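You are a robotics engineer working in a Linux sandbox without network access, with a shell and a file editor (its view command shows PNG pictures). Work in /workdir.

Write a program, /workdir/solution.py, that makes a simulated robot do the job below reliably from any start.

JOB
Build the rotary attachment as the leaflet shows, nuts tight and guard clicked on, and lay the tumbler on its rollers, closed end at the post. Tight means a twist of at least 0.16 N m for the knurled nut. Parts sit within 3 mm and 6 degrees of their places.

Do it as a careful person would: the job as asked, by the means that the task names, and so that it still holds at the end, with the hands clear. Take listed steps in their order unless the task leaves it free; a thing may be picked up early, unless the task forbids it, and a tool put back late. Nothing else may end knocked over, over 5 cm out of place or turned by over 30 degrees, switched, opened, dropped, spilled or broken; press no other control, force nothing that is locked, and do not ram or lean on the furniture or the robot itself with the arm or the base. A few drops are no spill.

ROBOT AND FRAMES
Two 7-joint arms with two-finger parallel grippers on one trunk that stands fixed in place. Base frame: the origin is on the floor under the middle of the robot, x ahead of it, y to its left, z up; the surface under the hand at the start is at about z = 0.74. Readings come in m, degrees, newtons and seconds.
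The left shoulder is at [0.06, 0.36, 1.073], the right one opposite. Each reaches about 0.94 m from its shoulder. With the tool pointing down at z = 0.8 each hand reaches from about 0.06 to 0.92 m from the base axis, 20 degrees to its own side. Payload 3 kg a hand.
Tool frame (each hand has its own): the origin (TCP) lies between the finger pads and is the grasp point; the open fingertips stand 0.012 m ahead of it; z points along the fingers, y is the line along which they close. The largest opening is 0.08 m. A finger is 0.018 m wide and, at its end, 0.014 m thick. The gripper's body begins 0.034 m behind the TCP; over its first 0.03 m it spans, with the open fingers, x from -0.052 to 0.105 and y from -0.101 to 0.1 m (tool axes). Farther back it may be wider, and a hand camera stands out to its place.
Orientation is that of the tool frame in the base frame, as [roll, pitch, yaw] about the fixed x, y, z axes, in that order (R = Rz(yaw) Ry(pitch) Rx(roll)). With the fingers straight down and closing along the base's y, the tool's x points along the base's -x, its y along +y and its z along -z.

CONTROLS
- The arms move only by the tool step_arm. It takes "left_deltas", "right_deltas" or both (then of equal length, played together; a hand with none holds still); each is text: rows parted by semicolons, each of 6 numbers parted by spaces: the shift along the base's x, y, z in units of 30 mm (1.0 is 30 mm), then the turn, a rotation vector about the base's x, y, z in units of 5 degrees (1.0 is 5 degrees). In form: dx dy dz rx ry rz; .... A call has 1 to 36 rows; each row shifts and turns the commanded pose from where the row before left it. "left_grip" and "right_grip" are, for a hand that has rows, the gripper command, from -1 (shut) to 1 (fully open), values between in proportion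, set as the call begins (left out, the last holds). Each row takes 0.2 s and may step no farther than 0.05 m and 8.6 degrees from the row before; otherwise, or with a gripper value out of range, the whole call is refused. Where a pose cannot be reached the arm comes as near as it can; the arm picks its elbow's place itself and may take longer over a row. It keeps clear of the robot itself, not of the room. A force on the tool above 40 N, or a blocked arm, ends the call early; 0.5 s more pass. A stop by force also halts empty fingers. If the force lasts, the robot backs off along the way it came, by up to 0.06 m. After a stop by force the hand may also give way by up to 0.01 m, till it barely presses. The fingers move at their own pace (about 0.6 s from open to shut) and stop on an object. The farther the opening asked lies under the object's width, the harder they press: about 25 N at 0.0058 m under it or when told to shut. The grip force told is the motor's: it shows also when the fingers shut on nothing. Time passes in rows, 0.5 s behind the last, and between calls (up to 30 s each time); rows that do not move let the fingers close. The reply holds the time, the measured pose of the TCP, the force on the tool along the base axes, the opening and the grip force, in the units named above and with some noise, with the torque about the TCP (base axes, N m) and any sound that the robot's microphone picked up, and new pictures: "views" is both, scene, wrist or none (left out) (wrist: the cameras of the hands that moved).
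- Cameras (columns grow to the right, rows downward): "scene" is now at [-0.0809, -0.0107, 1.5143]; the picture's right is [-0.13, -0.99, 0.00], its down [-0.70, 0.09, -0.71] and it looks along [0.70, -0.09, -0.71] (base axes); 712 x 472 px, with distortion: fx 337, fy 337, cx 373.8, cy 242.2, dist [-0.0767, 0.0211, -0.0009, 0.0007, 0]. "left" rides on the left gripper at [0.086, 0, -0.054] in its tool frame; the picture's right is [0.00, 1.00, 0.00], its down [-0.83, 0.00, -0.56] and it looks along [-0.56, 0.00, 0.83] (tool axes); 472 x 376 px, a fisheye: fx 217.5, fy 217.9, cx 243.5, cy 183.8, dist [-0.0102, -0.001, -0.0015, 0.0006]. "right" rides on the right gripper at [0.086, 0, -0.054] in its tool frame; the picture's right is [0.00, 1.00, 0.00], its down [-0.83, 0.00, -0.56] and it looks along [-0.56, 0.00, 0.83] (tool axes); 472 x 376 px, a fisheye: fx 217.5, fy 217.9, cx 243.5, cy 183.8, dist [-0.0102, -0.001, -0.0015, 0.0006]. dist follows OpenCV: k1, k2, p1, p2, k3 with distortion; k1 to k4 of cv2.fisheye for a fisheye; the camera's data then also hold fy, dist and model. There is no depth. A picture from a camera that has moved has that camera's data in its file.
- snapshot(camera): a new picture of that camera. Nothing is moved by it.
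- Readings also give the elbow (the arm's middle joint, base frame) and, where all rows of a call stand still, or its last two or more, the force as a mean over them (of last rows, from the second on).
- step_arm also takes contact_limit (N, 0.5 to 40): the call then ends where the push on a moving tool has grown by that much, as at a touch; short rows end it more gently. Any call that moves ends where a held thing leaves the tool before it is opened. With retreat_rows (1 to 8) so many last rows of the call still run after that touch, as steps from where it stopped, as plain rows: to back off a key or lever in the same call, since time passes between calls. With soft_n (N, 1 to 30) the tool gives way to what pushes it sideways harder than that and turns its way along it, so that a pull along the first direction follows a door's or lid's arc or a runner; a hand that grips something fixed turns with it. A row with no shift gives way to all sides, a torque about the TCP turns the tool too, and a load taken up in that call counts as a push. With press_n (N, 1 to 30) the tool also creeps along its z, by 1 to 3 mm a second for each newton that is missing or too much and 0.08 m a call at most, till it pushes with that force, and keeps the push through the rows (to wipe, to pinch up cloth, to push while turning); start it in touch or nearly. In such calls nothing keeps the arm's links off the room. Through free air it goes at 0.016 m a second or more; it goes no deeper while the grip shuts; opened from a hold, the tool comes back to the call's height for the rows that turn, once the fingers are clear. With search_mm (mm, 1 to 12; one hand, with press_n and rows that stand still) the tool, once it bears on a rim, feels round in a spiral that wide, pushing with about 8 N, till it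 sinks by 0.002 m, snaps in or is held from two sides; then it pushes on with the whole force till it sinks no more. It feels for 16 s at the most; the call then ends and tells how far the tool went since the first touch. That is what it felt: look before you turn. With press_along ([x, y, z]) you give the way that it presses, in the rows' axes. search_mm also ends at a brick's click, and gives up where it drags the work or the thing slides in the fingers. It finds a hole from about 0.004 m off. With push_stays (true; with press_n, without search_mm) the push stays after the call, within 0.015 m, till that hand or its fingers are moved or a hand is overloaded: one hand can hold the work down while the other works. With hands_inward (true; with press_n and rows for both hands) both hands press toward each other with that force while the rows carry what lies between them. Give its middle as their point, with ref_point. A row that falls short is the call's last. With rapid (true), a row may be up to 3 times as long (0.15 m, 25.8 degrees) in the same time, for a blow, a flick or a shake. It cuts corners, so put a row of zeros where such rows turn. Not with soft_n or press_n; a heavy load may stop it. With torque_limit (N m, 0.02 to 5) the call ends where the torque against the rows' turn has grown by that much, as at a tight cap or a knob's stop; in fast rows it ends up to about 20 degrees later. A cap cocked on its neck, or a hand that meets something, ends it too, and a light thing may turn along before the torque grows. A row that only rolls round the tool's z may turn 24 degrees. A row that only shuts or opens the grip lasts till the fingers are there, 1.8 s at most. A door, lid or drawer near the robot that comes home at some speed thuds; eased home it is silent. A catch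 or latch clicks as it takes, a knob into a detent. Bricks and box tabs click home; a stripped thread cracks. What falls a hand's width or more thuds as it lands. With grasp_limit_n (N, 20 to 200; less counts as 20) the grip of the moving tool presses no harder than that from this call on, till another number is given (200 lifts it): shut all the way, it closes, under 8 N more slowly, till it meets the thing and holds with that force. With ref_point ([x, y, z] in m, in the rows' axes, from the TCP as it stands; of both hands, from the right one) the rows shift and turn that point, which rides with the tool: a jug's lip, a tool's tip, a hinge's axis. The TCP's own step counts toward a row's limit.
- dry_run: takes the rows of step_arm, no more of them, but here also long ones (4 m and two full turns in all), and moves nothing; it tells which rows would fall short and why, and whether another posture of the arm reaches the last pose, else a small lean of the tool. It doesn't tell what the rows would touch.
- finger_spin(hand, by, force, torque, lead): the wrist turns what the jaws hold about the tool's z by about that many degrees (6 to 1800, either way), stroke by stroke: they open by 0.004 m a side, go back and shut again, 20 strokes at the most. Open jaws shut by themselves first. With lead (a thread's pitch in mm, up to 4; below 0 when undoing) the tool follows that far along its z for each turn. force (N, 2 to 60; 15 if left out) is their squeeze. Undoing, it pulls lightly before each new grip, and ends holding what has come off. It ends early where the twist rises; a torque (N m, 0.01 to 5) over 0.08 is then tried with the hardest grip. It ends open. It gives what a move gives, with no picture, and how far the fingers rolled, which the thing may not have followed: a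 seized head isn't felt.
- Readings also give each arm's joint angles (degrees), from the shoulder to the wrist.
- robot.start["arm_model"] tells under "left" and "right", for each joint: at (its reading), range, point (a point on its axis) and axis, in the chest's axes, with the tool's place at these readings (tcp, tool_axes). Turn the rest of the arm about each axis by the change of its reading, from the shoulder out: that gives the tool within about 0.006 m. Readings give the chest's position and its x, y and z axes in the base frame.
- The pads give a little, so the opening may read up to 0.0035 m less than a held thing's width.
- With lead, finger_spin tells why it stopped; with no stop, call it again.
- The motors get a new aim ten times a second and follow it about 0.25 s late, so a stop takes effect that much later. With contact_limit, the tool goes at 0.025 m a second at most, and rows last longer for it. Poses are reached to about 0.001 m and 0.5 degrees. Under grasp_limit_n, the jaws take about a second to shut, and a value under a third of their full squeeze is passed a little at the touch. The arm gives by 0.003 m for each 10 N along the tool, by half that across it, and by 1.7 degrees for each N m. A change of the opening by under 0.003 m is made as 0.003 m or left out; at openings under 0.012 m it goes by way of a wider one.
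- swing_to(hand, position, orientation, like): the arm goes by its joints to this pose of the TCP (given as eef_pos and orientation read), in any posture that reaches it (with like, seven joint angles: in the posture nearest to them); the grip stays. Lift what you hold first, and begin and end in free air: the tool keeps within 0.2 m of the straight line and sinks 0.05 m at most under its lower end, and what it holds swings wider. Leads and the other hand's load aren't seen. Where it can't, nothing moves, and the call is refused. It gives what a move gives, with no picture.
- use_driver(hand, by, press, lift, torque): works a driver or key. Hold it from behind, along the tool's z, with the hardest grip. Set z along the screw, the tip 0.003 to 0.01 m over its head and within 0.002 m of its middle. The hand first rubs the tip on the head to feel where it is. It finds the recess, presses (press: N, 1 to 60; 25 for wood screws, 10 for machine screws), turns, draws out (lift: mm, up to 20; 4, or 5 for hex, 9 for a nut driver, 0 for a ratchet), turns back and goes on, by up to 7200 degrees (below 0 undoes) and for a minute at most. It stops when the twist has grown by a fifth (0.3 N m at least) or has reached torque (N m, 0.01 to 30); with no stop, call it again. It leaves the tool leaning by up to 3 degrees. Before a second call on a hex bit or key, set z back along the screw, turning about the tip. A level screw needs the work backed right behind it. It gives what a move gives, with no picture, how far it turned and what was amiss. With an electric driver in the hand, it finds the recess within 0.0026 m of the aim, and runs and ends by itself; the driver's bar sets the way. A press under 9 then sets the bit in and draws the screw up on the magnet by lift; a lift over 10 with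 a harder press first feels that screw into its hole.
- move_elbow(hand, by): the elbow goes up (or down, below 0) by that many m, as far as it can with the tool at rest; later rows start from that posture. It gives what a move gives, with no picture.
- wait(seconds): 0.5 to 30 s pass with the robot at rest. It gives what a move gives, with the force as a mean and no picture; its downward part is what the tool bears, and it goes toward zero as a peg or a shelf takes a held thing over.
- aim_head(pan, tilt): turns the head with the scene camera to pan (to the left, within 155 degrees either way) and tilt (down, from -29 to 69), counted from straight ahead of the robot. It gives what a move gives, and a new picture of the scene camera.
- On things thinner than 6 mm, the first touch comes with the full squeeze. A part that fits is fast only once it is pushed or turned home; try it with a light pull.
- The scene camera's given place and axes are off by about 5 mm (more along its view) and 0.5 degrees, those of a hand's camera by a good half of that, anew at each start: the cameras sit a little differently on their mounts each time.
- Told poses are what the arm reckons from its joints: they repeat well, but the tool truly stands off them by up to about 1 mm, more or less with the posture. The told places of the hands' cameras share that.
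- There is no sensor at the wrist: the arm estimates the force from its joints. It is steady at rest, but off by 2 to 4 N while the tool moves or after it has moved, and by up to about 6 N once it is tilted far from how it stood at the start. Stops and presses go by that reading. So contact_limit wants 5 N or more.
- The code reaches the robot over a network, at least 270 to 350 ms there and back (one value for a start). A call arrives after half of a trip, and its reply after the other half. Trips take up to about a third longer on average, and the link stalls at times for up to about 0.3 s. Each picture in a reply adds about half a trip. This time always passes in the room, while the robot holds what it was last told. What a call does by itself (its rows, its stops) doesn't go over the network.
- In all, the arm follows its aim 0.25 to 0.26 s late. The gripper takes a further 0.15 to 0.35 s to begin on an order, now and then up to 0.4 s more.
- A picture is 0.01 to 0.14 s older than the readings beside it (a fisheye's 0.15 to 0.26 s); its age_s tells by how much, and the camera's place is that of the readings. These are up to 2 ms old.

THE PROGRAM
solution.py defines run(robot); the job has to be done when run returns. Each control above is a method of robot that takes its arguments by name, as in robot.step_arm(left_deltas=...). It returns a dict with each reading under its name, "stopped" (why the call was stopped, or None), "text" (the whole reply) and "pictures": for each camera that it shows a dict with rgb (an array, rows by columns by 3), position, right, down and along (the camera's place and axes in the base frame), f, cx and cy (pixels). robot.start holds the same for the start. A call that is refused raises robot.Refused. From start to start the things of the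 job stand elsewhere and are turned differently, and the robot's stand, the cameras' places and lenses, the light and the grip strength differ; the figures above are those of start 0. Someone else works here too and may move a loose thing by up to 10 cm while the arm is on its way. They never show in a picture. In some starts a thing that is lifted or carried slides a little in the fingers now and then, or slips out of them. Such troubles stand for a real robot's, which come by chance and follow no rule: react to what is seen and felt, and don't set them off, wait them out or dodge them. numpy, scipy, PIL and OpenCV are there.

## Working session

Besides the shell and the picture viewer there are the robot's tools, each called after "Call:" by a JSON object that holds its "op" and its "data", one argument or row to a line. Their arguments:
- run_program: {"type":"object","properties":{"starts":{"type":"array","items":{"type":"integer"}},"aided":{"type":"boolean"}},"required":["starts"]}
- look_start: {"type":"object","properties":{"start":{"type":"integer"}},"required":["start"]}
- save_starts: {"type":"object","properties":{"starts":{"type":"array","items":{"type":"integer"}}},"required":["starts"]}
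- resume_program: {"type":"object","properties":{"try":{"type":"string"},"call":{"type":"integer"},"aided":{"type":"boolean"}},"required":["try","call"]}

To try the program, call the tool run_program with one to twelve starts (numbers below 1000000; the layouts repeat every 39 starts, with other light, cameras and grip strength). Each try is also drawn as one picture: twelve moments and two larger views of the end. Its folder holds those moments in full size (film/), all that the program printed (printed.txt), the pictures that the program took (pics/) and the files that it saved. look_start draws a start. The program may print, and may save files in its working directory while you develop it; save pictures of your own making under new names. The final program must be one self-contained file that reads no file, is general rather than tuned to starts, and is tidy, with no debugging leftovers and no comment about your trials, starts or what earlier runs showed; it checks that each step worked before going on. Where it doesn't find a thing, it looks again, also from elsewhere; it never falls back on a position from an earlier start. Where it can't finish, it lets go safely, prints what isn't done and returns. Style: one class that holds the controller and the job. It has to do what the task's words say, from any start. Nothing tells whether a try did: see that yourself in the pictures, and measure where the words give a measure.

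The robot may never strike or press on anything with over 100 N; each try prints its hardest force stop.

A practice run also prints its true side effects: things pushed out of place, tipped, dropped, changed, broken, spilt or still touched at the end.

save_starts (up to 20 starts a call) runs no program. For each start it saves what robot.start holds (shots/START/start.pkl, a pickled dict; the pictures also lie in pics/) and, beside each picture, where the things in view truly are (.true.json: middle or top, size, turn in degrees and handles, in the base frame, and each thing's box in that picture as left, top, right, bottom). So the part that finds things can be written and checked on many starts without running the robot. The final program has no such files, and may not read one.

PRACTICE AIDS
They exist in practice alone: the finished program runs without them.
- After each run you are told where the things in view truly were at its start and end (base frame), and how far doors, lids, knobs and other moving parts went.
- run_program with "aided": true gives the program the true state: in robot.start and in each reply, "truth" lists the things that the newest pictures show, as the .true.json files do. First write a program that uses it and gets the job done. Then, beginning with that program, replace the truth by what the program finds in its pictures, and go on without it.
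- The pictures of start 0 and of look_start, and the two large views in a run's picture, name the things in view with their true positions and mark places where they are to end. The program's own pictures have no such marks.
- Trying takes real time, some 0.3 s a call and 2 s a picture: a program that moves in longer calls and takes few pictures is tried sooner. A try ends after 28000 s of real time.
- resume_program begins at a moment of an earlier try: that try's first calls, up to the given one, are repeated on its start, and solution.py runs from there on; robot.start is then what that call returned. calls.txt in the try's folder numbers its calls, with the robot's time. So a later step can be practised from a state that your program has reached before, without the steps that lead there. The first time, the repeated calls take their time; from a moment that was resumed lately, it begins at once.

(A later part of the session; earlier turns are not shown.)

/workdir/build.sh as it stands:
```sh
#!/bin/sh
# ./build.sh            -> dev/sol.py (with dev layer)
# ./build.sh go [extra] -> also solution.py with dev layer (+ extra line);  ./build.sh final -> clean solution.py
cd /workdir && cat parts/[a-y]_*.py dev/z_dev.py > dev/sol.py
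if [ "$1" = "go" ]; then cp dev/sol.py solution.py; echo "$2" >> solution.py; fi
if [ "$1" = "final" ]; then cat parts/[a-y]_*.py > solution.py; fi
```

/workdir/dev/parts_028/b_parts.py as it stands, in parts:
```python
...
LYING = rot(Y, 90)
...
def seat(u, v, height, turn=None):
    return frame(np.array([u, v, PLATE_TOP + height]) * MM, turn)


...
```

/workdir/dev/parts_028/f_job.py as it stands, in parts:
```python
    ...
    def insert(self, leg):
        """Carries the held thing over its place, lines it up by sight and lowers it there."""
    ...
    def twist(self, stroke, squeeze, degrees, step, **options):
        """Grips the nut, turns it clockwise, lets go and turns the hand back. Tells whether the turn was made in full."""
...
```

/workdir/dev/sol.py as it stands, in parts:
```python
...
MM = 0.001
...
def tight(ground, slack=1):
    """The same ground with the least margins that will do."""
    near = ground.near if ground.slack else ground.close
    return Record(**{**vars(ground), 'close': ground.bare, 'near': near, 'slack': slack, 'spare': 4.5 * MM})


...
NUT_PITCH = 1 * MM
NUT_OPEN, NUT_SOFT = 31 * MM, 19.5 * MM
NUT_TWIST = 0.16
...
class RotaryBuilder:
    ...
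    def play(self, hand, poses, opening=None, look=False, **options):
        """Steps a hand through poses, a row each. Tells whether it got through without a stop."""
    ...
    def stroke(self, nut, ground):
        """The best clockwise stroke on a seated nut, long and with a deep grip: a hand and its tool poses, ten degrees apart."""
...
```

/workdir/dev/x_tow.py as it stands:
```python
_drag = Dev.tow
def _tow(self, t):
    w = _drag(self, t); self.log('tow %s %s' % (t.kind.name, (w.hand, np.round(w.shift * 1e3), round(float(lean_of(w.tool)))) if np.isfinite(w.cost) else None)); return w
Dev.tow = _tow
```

```bash
cd /workdir; cat dev/mock.py; cat dev/z_dev.py
```

```text
# kinematic mock with vision stubs:  mock.py DROPS layout...   (DROPS = number of drops injected per run)
from u4 import *
import sol,traceback
sol.carve=lambda *a: np.full(MAP_SIZE,TABLE,np.float32)
class Refused(Exception): pass
class Bot:
    Refused=Refused
    def __init__(s,i,drops,seed):
        b=scene(i); s.T=b.things; s.base=b.base; s.desk=b.desk; s.rng=np.random.default_rng(seed); s.n=0; s.clock=0; s.out=[]
        s.tool={'left':frame((.6,.2556,1.0),DOWN),'right':frame((.58,-.25,1.04),DOWN)}; s.w={h:.08 for h in HANDS}; s.held={h:None for h in HANDS}; s.start=s.reply()
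        s.drops=sorted(s.rng.choice(14,drops,replace=False)) if drops else []; s.grabs=0; s.when=None; s.hit=set()
    def reply(s,**k):
        r=dict(clock=s.clock,text='',stopped=None,pictures={},heard=None)
        for h in HANDS: r.update({h+'_eef_pos':s.tool[h][:3,3].copy(),h+'_orientation':Rotation.from_matrix(s.tool[h][:3,:3]).as_euler('xyz',degrees=True),h+'_width':s.w[h],h+'_joint angles':[0]*7,h+'_gripper_force':20. if s.held[h] else 0.})
        return {**r,**k}
    def say(s,t): s.out.append(t)
    def land(s,t,pose):
        O=[u for u in s.T if u is not t]; H=relief_of(O); P=carry(pose,t.kind.skin)
        t.pose=shifted(pose,(np.min([under(H,P+2*MM*d) for d in (X,-X,Y,-Y)],0)-P[:,2]).max()*Z)
    def drop(s,t,near):
        H=relief_of([u for u in s.T if u is not t])
        for k in range(500):
            up=t.kind.rests[s.rng.integers(len(t.kind.rests))]
            if t.kind is NUT and up is NUT.rests[1]: continue
            p=resting(t.kind,up,s.rng.uniform(0,360),np.r_[near[:2]+s.rng.normal(0,.02+k*.0003,2),0]); P=carry(p,t.kind.skin); h=under(H,P)
            low=P[:,2]<.001
            if under(s.desk,P).all() and (h-P[:,2]).max()<h[low].min()+.001 and h.max()<TABLE+.06: t.pose=shifted(p,h[low].max()*Z); break
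        s.say('DROP(%s up%s %s)'%(t.kind.name.split()[-1],np.round(up,1).tolist(),np.round(middle(t)*1000).astype(int).tolist()))
    def step_arm(s,**o):
        s.n+=1; h='left' if 'left_deltas' in o else 'right'; rows=np.array([[float(v) for v in r.split()] for r in o[h+'_deltas'].split(';')]); k=3 if o.get('rapid') else 1; extra={}
        assert set(o)<={h+'_deltas',h+'_grip','views','rapid','contact_limit','torque_limit','press_n','press_along','soft_n'},o
        if len(rows)>36 or np.linalg.norm(rows[:,:3],axis=1).max()*.03>.05*k: raise Refused('shift')
        for r in rows:
            a=np.linalg.norm(r[3:])*5
            if a>8.6*k and not (a<24 and abs(unit(r[3:])@s.tool[h][:3,2])>.999): raise Refused('turn %.1f'%a)
        if h+'_grip' in o:
            w=(o[h+'_grip']+1)*.04; t=s.held[h]
            if t and w>s.w[h]+.001:
                s.held[h]=None
                if t.seat is None:
                    seat=[q for q in t.kind.seats if np.all(np.less(mismatch(t.kind,t.pose,s.base.pose@shifted(q,t.kind.entry*(t.kind is NUT))),(.003,5)))]
                    if seat: t.seat=seat[0]; t.turned=0
                    else: s.land(t,levelled(t.kind,t.pose) if not(t.kind is MOTOR and abs(t.pose[2,1])>.8) else t.pose)
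                s.w[h]=w
            elif t is None:
                for u in sorted(s.T,key=lambda u:np.linalg.norm(middle(u)-s.tool[h][:3,3])) if w<s.w[h] else ():
                    if u.kind.seats and np.linalg.norm(middle(u)-s.tool[h][:3,3])<.15:
                        P=carry(inverse(s.tool[h])@u.pose,skin(u.kind.shape,1.5*MM)); P=P[(abs(P[:,0])<.009)&(P[:,2]>-.006)&(P[:,2]<.012)&(abs(P[:,1])<s.w[h]/2)]
                        if len(P) and s.held[h] and abs(P[:,1]).max()>w/2+.001: s.say('PINCH(%s)'%u.kind.name)
                        elif len(P) and np.ptp(P[:,1])>w:
                            w=np.ptp(P[:,1]); s.held[h]=u; u.rel=shifted(inverse(s.tool[h])@u.pose,-(P[:,1].max()+P[:,1].min())/2*Y)
                            if u.seat is None:
                                s.grabs+=1
                                if s.grabs-1 in s.drops: s.when=s.n+1
                s.w[h]=w
        t=s.held[h]
        for r in rows:
            T=s.tool[h]; s.tool[h]=T=frame(T[:3,3]+r[:3]*.03,cv2.Rodrigues(np.radians(r[3:]*5))[0]@T[:3,:3]); s.clock+=.2
            _,st,roll=posture(h,T)
            if (st>.716 or abs(roll+45)>162) and ('reach',s.n) not in s.hit: s.hit.add(('reach',s.n)); s.say('REACH(%d %s %.3f %.0f)'%(s.n,s.where(),st,roll))
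            if t and t.seat is None: t.pose=T@t.rel
            elif t:
                t.turned-=r[5]*5; t.pose=shifted(s.base.pose@t.seat,max(0,.006-t.turned/360*MM)*Z)
                if t.turned>2180 and 'torque_limit' in o: extra['stopped']='torque'; break
            P=carry(T,np.vstack(hand_points(round(s.w[h]/MM)))); Q=carry(t.pose,t.kind.skin) if t and t.seat is None and not s.where().endswith(('lower','put_away','insert')) else np.zeros((0,3))
            if P[:,2].min()<TABLE-.002 and ('table',s.n) not in s.hit: s.hit.add(('table',s.n)); s.say('HIT(%d table %s)'%(s.n,s.where()))
            for u in s.T:
                if u is not t and (id(u),s.n) not in s.hit and not(u.kind is GUARD and 'click' in s.where()) and 'drag' not in s.where():
                    for tag,W in (('hand',P),('load',Q)):
                        W=W[np.linalg.norm(W-middle(u),axis=1)<u.kind.radius]
                        if len(W) and (g:=gap(u.kind.shape,carry(inverse(u.pose),W)).min())<-.001 and not(tag=='load' and u.kind in(BASE,TRAY,CRADLE) and g>-.004): s.hit.add((id(u),s.n)); s.say('HIT(%d %s %s %.0f %s)'%(s.n,tag,u.kind.name.split()[-1],g/MM,s.where()))
            if 'click' in s.where() and o.get('contact_limit') and P[:,2].min()<TABLE+.068: extra.update(heard='snap',stopped='touch'); break
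        if t and s.when and s.n>=s.when:
            s.when=None; s.held[h]=None; s.w[h]=0; s.drop(t,T[:3,3] if s.rng.random()<.5 else middle(t)*.5+.5*s.base.pose[:3,3])
        s.clock+=.9
        return s.reply(**extra)
    def where(s): return '>'.join([f.name for f in traceback.extract_stack() if f.name in vars(RotaryBuilder) and f.name not in('play','move','grip','home_in')][-2:])
def near(kind,pose,to): return min(pose@(kind.turns if not kind.round else np.array([frame(turn=rot(Z,a)) for a in range(360)])),key=lambda p:np.abs(p-to).sum())
class Mock(RotaryBuilder):
    def view(s,hand): return Record(tool=s.tool(hand))
    def note(s,t):
        if isinstance(t,Exception) or not str(t).endswith(': done'): s.robot.say('*%s*'%t)
        if isinstance(t,ValueError): traceback.print_exc()
    def true(s,thing,within=.015):
        C=[u for u in s.robot.T if u.kind is thing.kind and mismatch(u.kind,u.pose,thing.pose)[0]<within]
        return min(C,key=lambda u:mismatch(u.kind,u.pose,thing.pose)[0]) if C else None
    def find_base(s,views): s.base=thing_of(BASE,s.robot.base.pose); s.things=[s.base]; return True
    def map_table(s,views): s.things+=[thing_of(u.kind,u.pose) for u in s.robot.T if u.kind is not BASE]; s.desk=s.table_top=s.robot.desk; s.fill_in(views)
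    def recognise(s,thing,views):
        if u:=s.true(thing): thing.pose,thing.quality=near(u.kind,u.pose,thing.pose),.8
        return bool(u)
    def seek(s,kind,views,wanted,area=None,thorough=False): return [thing_of(kind,u.pose) for u in s.robot.T if u.kind is kind and not any(t.kind is kind and mismatch(kind,t.pose,u.pose)[0]<.008 for t in s.things)][:wanted]
    def sight_base(s,views,search=True):
        for t in s.seated(): t.pose=s.base.pose@t.seat
        return True
    def sight_held(s,view):
        t=s.held; u=s.robot.held[s.working]; t.pose=near(u.kind,u.pose,t.pose); t.in_hand=t.taken=inverse(view.tool)@t.pose
    def sits(s,thing,seat,views,within):
        thing.pose=s.base.pose@seat; return bool((u:=s.true(thing,within)) and u.seat is not None)
    def tow(s,t):
        t0=time.process_time(); w=super().tow(t); u=s.true(t)
        s.robot.say('TOW(%s %.0fs)'%('%s%d %s'%(w.hand[0],lean(w.tool),np.round(w.shift[:2]*1000)) if np.isfinite(w.cost) else 'none',time.process_time()-t0))
        if np.isfinite(w.cost): s.robot.land(u,shifted(u.pose,w.shift))
        return w
    def stroke(s,nut,g): s.last=super().stroke(nut,g); return s.last
    def twist(s,st,*a,**k):
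        if st is not getattr(s,'told',None): s.told=st; s.robot.say('[%s%d %d z%.0f]'%(st.hand[0].upper(),lean(st.tools[0]),st.sweep,st.grip[2,3]*1000))
        return super().twist(st,*a,**k)
    def take(s,leg):
        s.robot.say('%s%s%s%d/%d(%.0f)'%(leg.thing.kind.name.split()[-1][:2],'~' if leg.rough else '>' if leg.stops else '',leg.hand[0].upper(),*map(lean,leg.tools[:2]),leg.cost)); return super().take(leg)
def trial(i,drops,seed=0):
    t0=time.process_time(); r=Bot(i,drops,seed+1000*i); b=Mock(r)
    try: b.work()
    except Exception: r.say(traceback.format_exc())
    print('L%d d%d s%d cpu%.0f calls%d t%.0f'%(i,drops,seed,time.process_time()-t0,r.n,r.clock),' '.join(r.out).replace('*The attachment is built and the tumbler lies on its rollers.*','OK'),flush=True); return b
if __name__=='__main__':
    for a in sys.argv[2:]: trial(int(a)%39,int(sys.argv[1]),int(a)//39)


# ---- development layer (not part of the final file)
import pickle, io, os, time, traceback, zlib
KINDS = {k.name: k for k in (BASE, TRAY, LEAFLET, CRADLE) + ORDER}
TRUE = {'rotary base': BASE, 'bearing block': BLOCK, 'stepper motor': MOTOR, 'drive roller': ROLLER, 'keeper bar': BAR,
        'knurled nut': NUT, 'gear guard': GUARD, 'stop post': POST, 'steel tumbler': TUMBLER}
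class _P(pickle.Pickler):
    def persistent_id(self, o):
        if isinstance(o, Record) and getattr(o, 'name', None) in KINDS: return o.name
class _U(pickle.Unpickler):
    def persistent_load(self, n): return KINDS[n]
def _dumps(o):
    f = io.BytesIO(); _P(f).dump(o); return f.getvalue()
def read_log(folder):
    out = []
    with open(folder + '/log.pkl', 'rb') as f:
        while True:
            try: out.append(pickle.load(f))
            except Exception: return out
def reply_of(entry):
    r = dict(entry['reply']); r['pictures'] = {k: {**p, 'rgb': cv2.imdecode(p['rgb'], 1)} for k, p in (r.get('pictures') or {}).items()}; return r
def restore(b, log, n):
    """state as it was when call n had just been asked for"""
    es = [e for e in log if e['n'] <= n]
    vars(b).update(_U(io.BytesIO(es[-1]['state'])).load())
    maps = [e['maps'] for e in es if e['maps']]
    if maps: m = pickle.loads(zlib.decompress(maps[-1])); b.strangers, b.table_top, b.desk = m[0], m[1], m[-1]
    for t in b.things: vars(t).setdefault('sure',False)
    if b.held and not hasattr(b.held, 'taken'): b.held.taken = b.held.in_hand
class Tap:
    def __init__(s, robot): s.r = robot; s.start = robot.start; s.Refused = robot.Refused; s.n = 0; s.sig = None; s.f = open('log.pkl', 'wb'); s.truth = {}
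    def write(s, name, kw, reply):
        b = s.b; saved = [(t, vars(t).pop('relief', None)) for t in b.things + [b.held] * bool(b.held)]
        state = _dumps({k: v for k, v in vars(b).items() if k not in ('robot', 'reply', 'strangers', 'table_top', 'desk')})
        for t, r in saved:
            if r is not None: t.relief = r
        sig = None if b.strangers is None else float(b.strangers.sum(dtype=np.float64))
        maps = zlib.compress(pickle.dumps((b.strangers, b.table_top, b.desk)), 1) if sig != s.sig else None; s.sig = sig
        r = dict(reply); r['pictures'] = {k: {**p, 'rgb': cv2.imencode('.png', np.asarray(p['rgb']))[1]} for k, p in (r.get('pictures') or {}).items()}
        stack = '>'.join(f.name for f in traceback.extract_stack() if f.name in vars(RotaryBuilder) and f.name not in ('build', 'play', 'work', 'persist'))
        pickle.dump(dict(n=s.n, name=name, kw=kw, reply=r, state=state, maps=maps, stack=stack), s.f); s.f.flush()
    def __getattr__(s, name):
        def call(**kw):
            reply = getattr(s.r, name)(**kw); s.n += 1; s.write(name, kw, reply)
            if reply.get('stopped') and 'press_n' not in kw and 'contact_limit' not in kw: s.b.log(f'STOP {reply["stopped"]}')
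            return reply
        return call
def true_error(reply, thing):
    T = reply.get('truth') or []; T = T['things'] if isinstance(T, dict) else T
    c = [(middle(thing) - t['centre'], t) for t in T if TRUE.get(t['name']) is thing.kind]
    if not c: return ''
    d, t = min(c, key=lambda e: np.linalg.norm(e[0]))
    yaw = math.degrees(math.atan2(thing.pose[1, 0], thing.pose[0, 0]))
    return 'err %s yaw %.1f/%s tilt %.1f/%s' % (np.round(d / MM, 1), yaw, t['yaw'], angle(thing.pose[:3, 2], Z), t['tilt'])
class Dev(RotaryBuilder):
    def log(self, text):
        with open('trace.txt', 'a') as f: f.write(f'{self.robot.n:4d} {self.reply["clock"]:6.1f} {text}\n')
    def note(self, text):
        self.log('* %s' % text)
        if isinstance(text, ValueError): self.log(traceback.format_exc())
        if not str(text).endswith((': done','above its place')) and not str(text).startswith('press'): print(f'{self.robot.n} {str(text)[:110]}')
    def tell(self, tag, t): self.log('  %s %s q%.2f %s %s' % (tag, t.kind.name, getattr(t, 'quality', -1), np.round(middle(t) / MM).astype(int), true_error(self.reply, t)))
    def map_table(self, views):
        super().map_table(views)
        for t in self.things:
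            if t.kind is not CRADLE: self.tell('map', t)
    def recognise(self, thing, views):
        was = thing.pose; ok = super().recognise(thing, views); d, a = mismatch(thing.kind, was, thing.pose)
        self.tell('see%d(%s moved %.1f %.0f)' % (len(views), ok, d / MM, a), thing); return ok
    def sight_held(self, view):
        was = self.held.in_hand
        try: super().sight_held(view)
        finally: self.tell('held(slid %s %.1f)' % (np.round((carry(self.held.in_hand, self.held.kind.middle) - carry(was, self.held.kind.middle)) / MM, 1), mismatch(self.held.kind, was, self.held.in_hand)[1]), self.held)
    def sight_base(self, views, **k):
        was = self.base.pose; ok = super().sight_base(views, **k); self.tell('base(%s moved %s %.2f)' % (ok, np.round((self.base.pose - was)[:2, 3] / MM, 1), mismatch(BASE, was, self.base.pose)[1]), self.base); return ok
    def sits(self, thing, seat, views, within):
        ok = super().sits(thing, seat, views, within); self.tell('sits(%s off %.1f)' % (ok, thing.off / MM), thing); return ok
    def take(self, leg):
        self.log('take %s %s %s cost %.1f leans %s tight %d' % (leg.thing.kind.name, leg.hand, 'rough' if leg.rough else 'hop' if leg.stops else 'final', leg.cost, [round(angle(t[:3, 2], -Z)) for t in leg.tools if t is not None], leg.ground.slack))
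        return super().take(leg)
def run(robot):
    tap = Tap(robot); b = tap.b = Dev(tap); tap.write('start', {}, robot.start)
    if RESUME:
        restore(b, read_log('/workdir/runs/' + RESUME[0]), RESUME[1] + 1); tap.n = RESUME[1]
        for c in b.cameras.values(): vars(c).setdefault('mount', frame((0.086,0,-0.054),np.array([[0,1,0],[-0.8267,0,-0.5626],[-0.5626,0,0.8267]]).T))
    try: ENTRY(b)
    except Exception:
        b.log(traceback.format_exc()); print(traceback.format_exc()[-150:])
    print('end', tap.n, 'calls', b.reply['clock'], 's; cpu %.0f' % time.process_time())
ENTRY = lambda b: b.work()
RESUME = None
```

```bash
cd /workdir; cp -r parts dev/parts_029; python - <<'E'
import sys
sys.path.insert(0,'dev'); from ed import Ed
with Ed('parts/f_job.py') as R:
    R('''"""Grips the nut, turns it clockwise, lets go and turns the hand back. Tells whether the turn was made in full."""''',
      '''"""Grips the nut, turns it clockwise, lets go and turns the hand back. Tells how many degrees it got."""''')
    R('''        free = self.play(hand, map(after, turns), rapid=step > 8, **options)
''','''        self.play(hand, map(after, turns), rapid=step > 8, **options)
''')
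    R('''            raise RuntimeError('the base has moved under the hand')
        return free
''','''            raise RuntimeError('the base has moved under the hand')
        return made

    def pull_up(self, stroke):
        """Turns a nut with the hardest grip till the pads slip on it. Tells whether it then resists the twist asked for.

        The arm's estimate of the torque wanders as the wrist turns, so only a stop early in a stroke
        counts, and only two of them running.
        """
        stops = 0
        for _ in range(8):
            for _ in range(math.ceil(100 / stroke.sweep)):
                self.twist(stroke, 0, min(stroke.sweep, 100), 8)
            made = self.twist(stroke, 0, min(stroke.sweep, 50), 4, torque_limit=1.2 * NUT_TWIST)
            stops = stops + 1 if made < 25 else 0
            if stops == 2:
                return True
        return False
''')
    R('''        """Runs a nut down its stud, pulls it up with the hardest grip and tries whether it resists the twist asked for."""''',
      '''        """Runs a nut down the length of its thread with a light grip and pulls it tight."""''')
    R('''            if nut.thread - sweep / 360 * NUT_PITCH > 0.4 * MM:
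                self.twist(stroke, NUT_SOFT, sweep, 22)
            elif not self.twist(stroke, 0, sweep, 11, torque_limit=1.2 * NUT_TWIST):
                break
        for _ in range(4):
            for _ in range(math.ceil(100 / sweep)):
                self.twist(stroke, 0, min(sweep, 100), 8)
            if resists := not self.twist(stroke, 0, min(sweep, 50), 4, torque_limit=1.2 * NUT_TWIST):
                break
''','''            if (to_go := nut.thread / NUT_PITCH * 360) < 20:
                break
            self.twist(stroke, NUT_SOFT, min(sweep, to_go), 22)
        resists = self.pull_up(stroke)
''')
with Ed('parts/b_parts.py') as R:
    R('seats=[seat(23.5, v, 30, LYING)','seats=[seat(23.1, v, 30, LYING)')
E
sed -n 220,296p parts/f_job.py; cat dev/roll1.py; cat dev/roll2.py
```

```text
    def twist(self, stroke, squeeze, degrees, step, **options):
        """Grips the nut, turns it clockwise, lets go and turns the hand back. Tells how many degrees it got."""
        hand, nut = stroke.hand, stroke.thing
        start = shifted(nut.pose @ stroke.grip, nut.thread * Z)
        quick = 22 if start[2, 2] < -0.99 else 11

        def after(turn):
            return shifted(turned(start, rot(Z, -turn), nut.pose[:3, 3]), -min(nut.thread, turn / 360 * NUT_PITCH) * Z)

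        if np.linalg.norm(start[:3, 3] - self.aims[hand][:3, 3]) > 0.5 * MM:
            self.home_in(hand, start)
        self.grip(hand, squeeze)
        if not 0.019 < self.opening(hand) < 0.0245:
            raise RuntimeError('the fingers did not close on the nut as they should')
        turns = np.linspace(0, degrees, math.ceil(degrees / min(step, quick)) + 2)[1:]
        self.play(hand, map(after, turns), rapid=step > 8, **options)
        if self.opening(hand) < 0.019:
            raise RuntimeError('the fingers slid off the nut')
        self.grip(hand, NUT_OPEN)
        made = degrees / 2 - math.degrees(rotvec(self.aims[hand][:3, :3] @ after(degrees / 2)[:3, :3].T)[2])
        made = float(np.clip(made, 0, degrees))
        sunk = min(nut.thread, made / 360 * NUT_PITCH)
        way_back = [shifted(turned(start, rot(Z, -turn), nut.pose[:3, 3]), -sunk * Z)
                    for turn in np.linspace(made, 0, math.ceil(made / quick) + 2)[1:]]
        nut.thread -= sunk
        if not self.play(hand, way_back, look=True, rapid=True):
            raise RuntimeError(f'the {hand} hand was stopped over the nut: {self.reply["stopped"]}')
        if not self.sight_base([self.view(hand)], search=False):
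            raise RuntimeError('the base has moved under the hand')
        return made

    def pull_up(self, stroke):
        """Turns a nut with the hardest grip till the pads slip on it. Tells whether it then resists the twist asked for.

        The arm's estimate of the torque wanders as the wrist turns, so only a stop early in a stroke
        counts, and only two of them running.
        """
        stops = 0
        for _ in range(8):
            for _ in range(math.ceil(100 / stroke.sweep)):
                self.twist(stroke, 0, min(stroke.sweep, 100), 8)
            made = self.twist(stroke, 0, min(stroke.sweep, 50), 4, torque_limit=1.2 * NUT_TWIST)
            stops = stops + 1 if made < 25 else 0
            if stops == 2:
                return True
        return False

    def tighten(self, nut):
        """Runs a nut down the length of its thread with a light grip and pulls it tight."""
        stroke = self.clear_plan(lambda ground: self.stroke(nut, ground(nut)), NUT)
        if np.isinf(stroke.cost):
            raise RuntimeError('no hand has room to turn the nut')
        if stroke.thing is not nut:
            self.shift(stroke)
            return False
        hand, sweep, was = stroke.hand, stroke.sweep, nut.pose
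        self.travel(hand, shifted(nut.pose @ stroke.grip, 0.04 * Z), NUT_OPEN, look=True)
        if not self.track_base(hand) or mismatch(NUT, was, nut.pose)[0] > 8 * MM:
            return False
        start = shifted(nut.pose @ stroke.grip, nut.thread * Z)
        self.home_in(hand, shifted(start, 0.02 * Z))
        if not self.move(hand, start, 0.005, contact_limit=9) and self.tool(hand)[2, 3] > start[2, 3] + 2 * MM:
            raise RuntimeError('the fingers met something on the way down to the nut')
        for _ in range(math.ceil(10 * 360 / sweep)):
            if (to_go := nut.thread / NUT_PITCH * 360) < 20:
                break
            self.twist(stroke, NUT_SOFT, min(sweep, to_go), 22)
        resists = self.pull_up(stroke)
        if not self.check(nut, nut.seat, self.let_go(hand)):
            raise RuntimeError('the nut is not down on its bar')
        if not resists:
            raise RuntimeError('the nut does not come tight')
        return True

    def click(self, guard):
        """Presses the guard down with shut fingers until it is heard to take."""
        tools = touching([carry(guard.pose, np.array([across, 0, 52]) * MM) for across in (0, 3, -3, 6, -6)], (0, 10, 20, 30))
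from lg import *
import glob
out=[]
for r in sorted(sum([glob.glob(f'/workdir/runs/{a}_start*') for a in sys.argv[1:]],[])):
    L=read_log(r); lg_=sys.modules['lg']; lg_._L.clear(); lg_._L[r]=L
    def rel(rep,near):
        T=truths(rep); B=[t for t in T if t['name']=='rotary base']; Rs=[t for t in T if t['name']=='drive roller']
        if not B or not Rs: return np.nan,np.nan,np.nan
        R=rot(Z,B[0]['yaw']); t=min(Rs,key=lambda t:np.linalg.norm(np.array(t['centre'])-near))
        return ((np.array(t['centre'])-B[0]['centre'])@R/MM)[0]-23.5, np.array(t['centre']), np.array(B[0]['centre'])
    last=[e for e in L if e['reply'].get('pictures')][-1]['reply']
    for i,e in enumerate(L[:-1]):
        if e['stack'].endswith('mount>let_go') and e['reply'].get('pictures'):
            j=max(k for k in range(i) if L[k]['reply'].get('pictures'))
            b=state(r,L[j]['n']+1,L[j]['n'])
            if not b.held or b.held.kind is not ROLLER: continue
            h=b.working; tool=b.tool(h); t=b.held; U=b.base.pose[:3,0]
            p=carry(tool@t.in_hand,ROLLER.middle); u0,c,bc=rel(L[j]['reply'],p)
            est=carry(inverse(b.base.pose),p)[0]/MM-23.5
            u1=rel(e['reply'],p)[0]; u2=rel(last,p)[0]
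            g=inverse(t.in_hand)
            print(r[-3:],h[0],L[j]['n'],'grip z%4.0f lean%3.0f camside%+.0f'%(g[2,3]/MM,lean_of(tool),np.sign(tool[0,0])),'roll err%5.1f base err%5.1f slid%5.1f'%((p-c)@U/MM,(b.base.pose[:3,3]-bc)@U/MM,(carry(t.in_hand,ROLLER.middle)-carry(t.taken,ROLLER.middle))@t.in_hand[:3,2]/MM),'expected%5.1f placed%5.1f end%5.1f'%(u0-est,u1,u2))
            out.append([(p-c)@U/MM,(b.base.pose[:3,3]-bc)@U/MM,u0-est,u1,u2])
out=np.array(out); print(np.nanmean(out,0).round(2),np.nanstd(out,0).round(2))
from lg import *
import glob
out={}
def rel(rep,near):
    T=truths(rep); B=[t for t in T if t['name']=='rotary base']; Rs=[t for t in T if t['name']=='drive roller']
    if not B or not Rs: return np.nan
    t=min(Rs,key=lambda t:np.linalg.norm(np.array(t['centre'])-near))
    return ((np.array(t['centre'])-B[0]['centre'])@rot(Z,B[0]['yaw'])/MM)[0]-23.5
def est(b,t,views,seat):
    t.pose=b.base.pose@seat; b.sight_base(views,search=False)
    seen=Record(kind=ROLLER,pose=b.base.pose@seat)
    fit([seen],views,b.others(t),[(3*MM,1*MM,0.3*MM,0.001,0.002,0.005)],(6,4,2.5,1.5),b.base.pose[:3,:3])
    return carry(inverse(b.base.pose),middle(seen))[0]/MM-23.5
for r in sorted(sum([glob.glob(f'/workdir/runs/{a}_start*') for a in sys.argv[1:]],[])):
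    L=read_log(r); lg_=sys.modules['lg']; lg_._L.clear(); lg_._L[r]=L; line=''
    for i,e in enumerate(L[:-2]):
        if e['reply'].get('pictures') and (e['stack'].endswith('mount>let_go') or 'insert' in e['stack']):
            b=state(r,e['n']+1,e['n']); h=list(e['reply']['pictures'])[0]
            if b.base is None: continue
            before=state(r,e['n']-2).held if e['stack'].endswith('let_go') else b.held
            if before is None: continue
            if e['stack'].endswith('let_go') and before.kind is ROLLER and b.seated(ROLLER):
                ts=[min(b.seated(ROLLER),key=lambda t:np.linalg.norm(middle(t)-b.tool(h)[:3,3]))]; tag='go'
            elif before.kind is BAR:
                ts=b.seated(ROLLER); tag=('bargo' if e['stack'].endswith('let_go') else 'barhov')+('T' if carry(inverse(b.base.pose),b.tool(h)[:3,3])[0]>0 else 'M')
            else: continue
            v=b.view(h)
            for t in ts:
                u=est(b,t,[v],t.seat); tr=rel(e['reply'],middle(t)); out.setdefault(tag,[]).append((tr,u))
                if tag=='go': line+=' %s true%5.1f est%5.1f'%(h[0],tr,u)
    print(r[-3:],line)
for k,v in out.items():
    v=np.array(v); v=v[np.isfinite(v[:,0])]; d=v[:,1]-v[:,0]; print(k,len(v),'bias %.2f sd %.2f max %.1f slope %.2f'%(d.mean(),d.std(),np.abs(d-d.mean()).max(),np.polyfit(v[:,0],v[:,1],1)[0]))
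```

```bash
cd /workdir; ./build.sh; cd dev; timeout 400 python mock.py 0 0 7 14 2>&1 | cut -c1-600
```

```text
L0 d0 s0 cpu24 calls302 t741 blL7/7(2) blL7/7(1) bl>L0/0(6) blR0/0(2) tu>R7/7(10) bl>L7/7(6) blR7/7(1) moL0/0(0) roR0/4(2) roR0/4(2) baR7/7(2) baR0/0(1) nuR7/7(1) [R0 270 z14] nu>R22/48(13) nuR0/0(1) [R0 270 z14] guR7/7(2) poR0/0(1) tuR67/24(8) OK
L7 d0 s0 cpu37 calls335 t788 blL7/7(2) blL7/7(1) tu>L15/15(12) blL30/30(6) blL45/45(8) moL0/0(0) roL23/23(5) roR15/17(11) baL0/0(2) baL22/22(3) nuL0/0(1) [L0 270 z14] po>L0/0(15) nu>L5/22(11) nuL22/22(2) [R22 110 z17] guL0/0(2) poL15/15(1) tuL52/37(6) OK
L14 d0 s0 cpu15 calls319 t750 blL0/0(1) blL7/7(1) blL30/30(7) blL7/7(1) moL7/7(2) roL15/15(4) roL15/15(7) baL0/0(3) baL30/30(6) nuL22/22(2) [L0 270 z14] nuL7/7(1) [L14 100 z17] guL0/0(2) poL7/7(0) tuL52/37(6) OK
```

```bash
cd /workdir; ./build.sh go "$(cat dev/x_tow.py)"; python -c "import ast;ast.parse(open('solution.py').read())"
```

```text
(no output)
```

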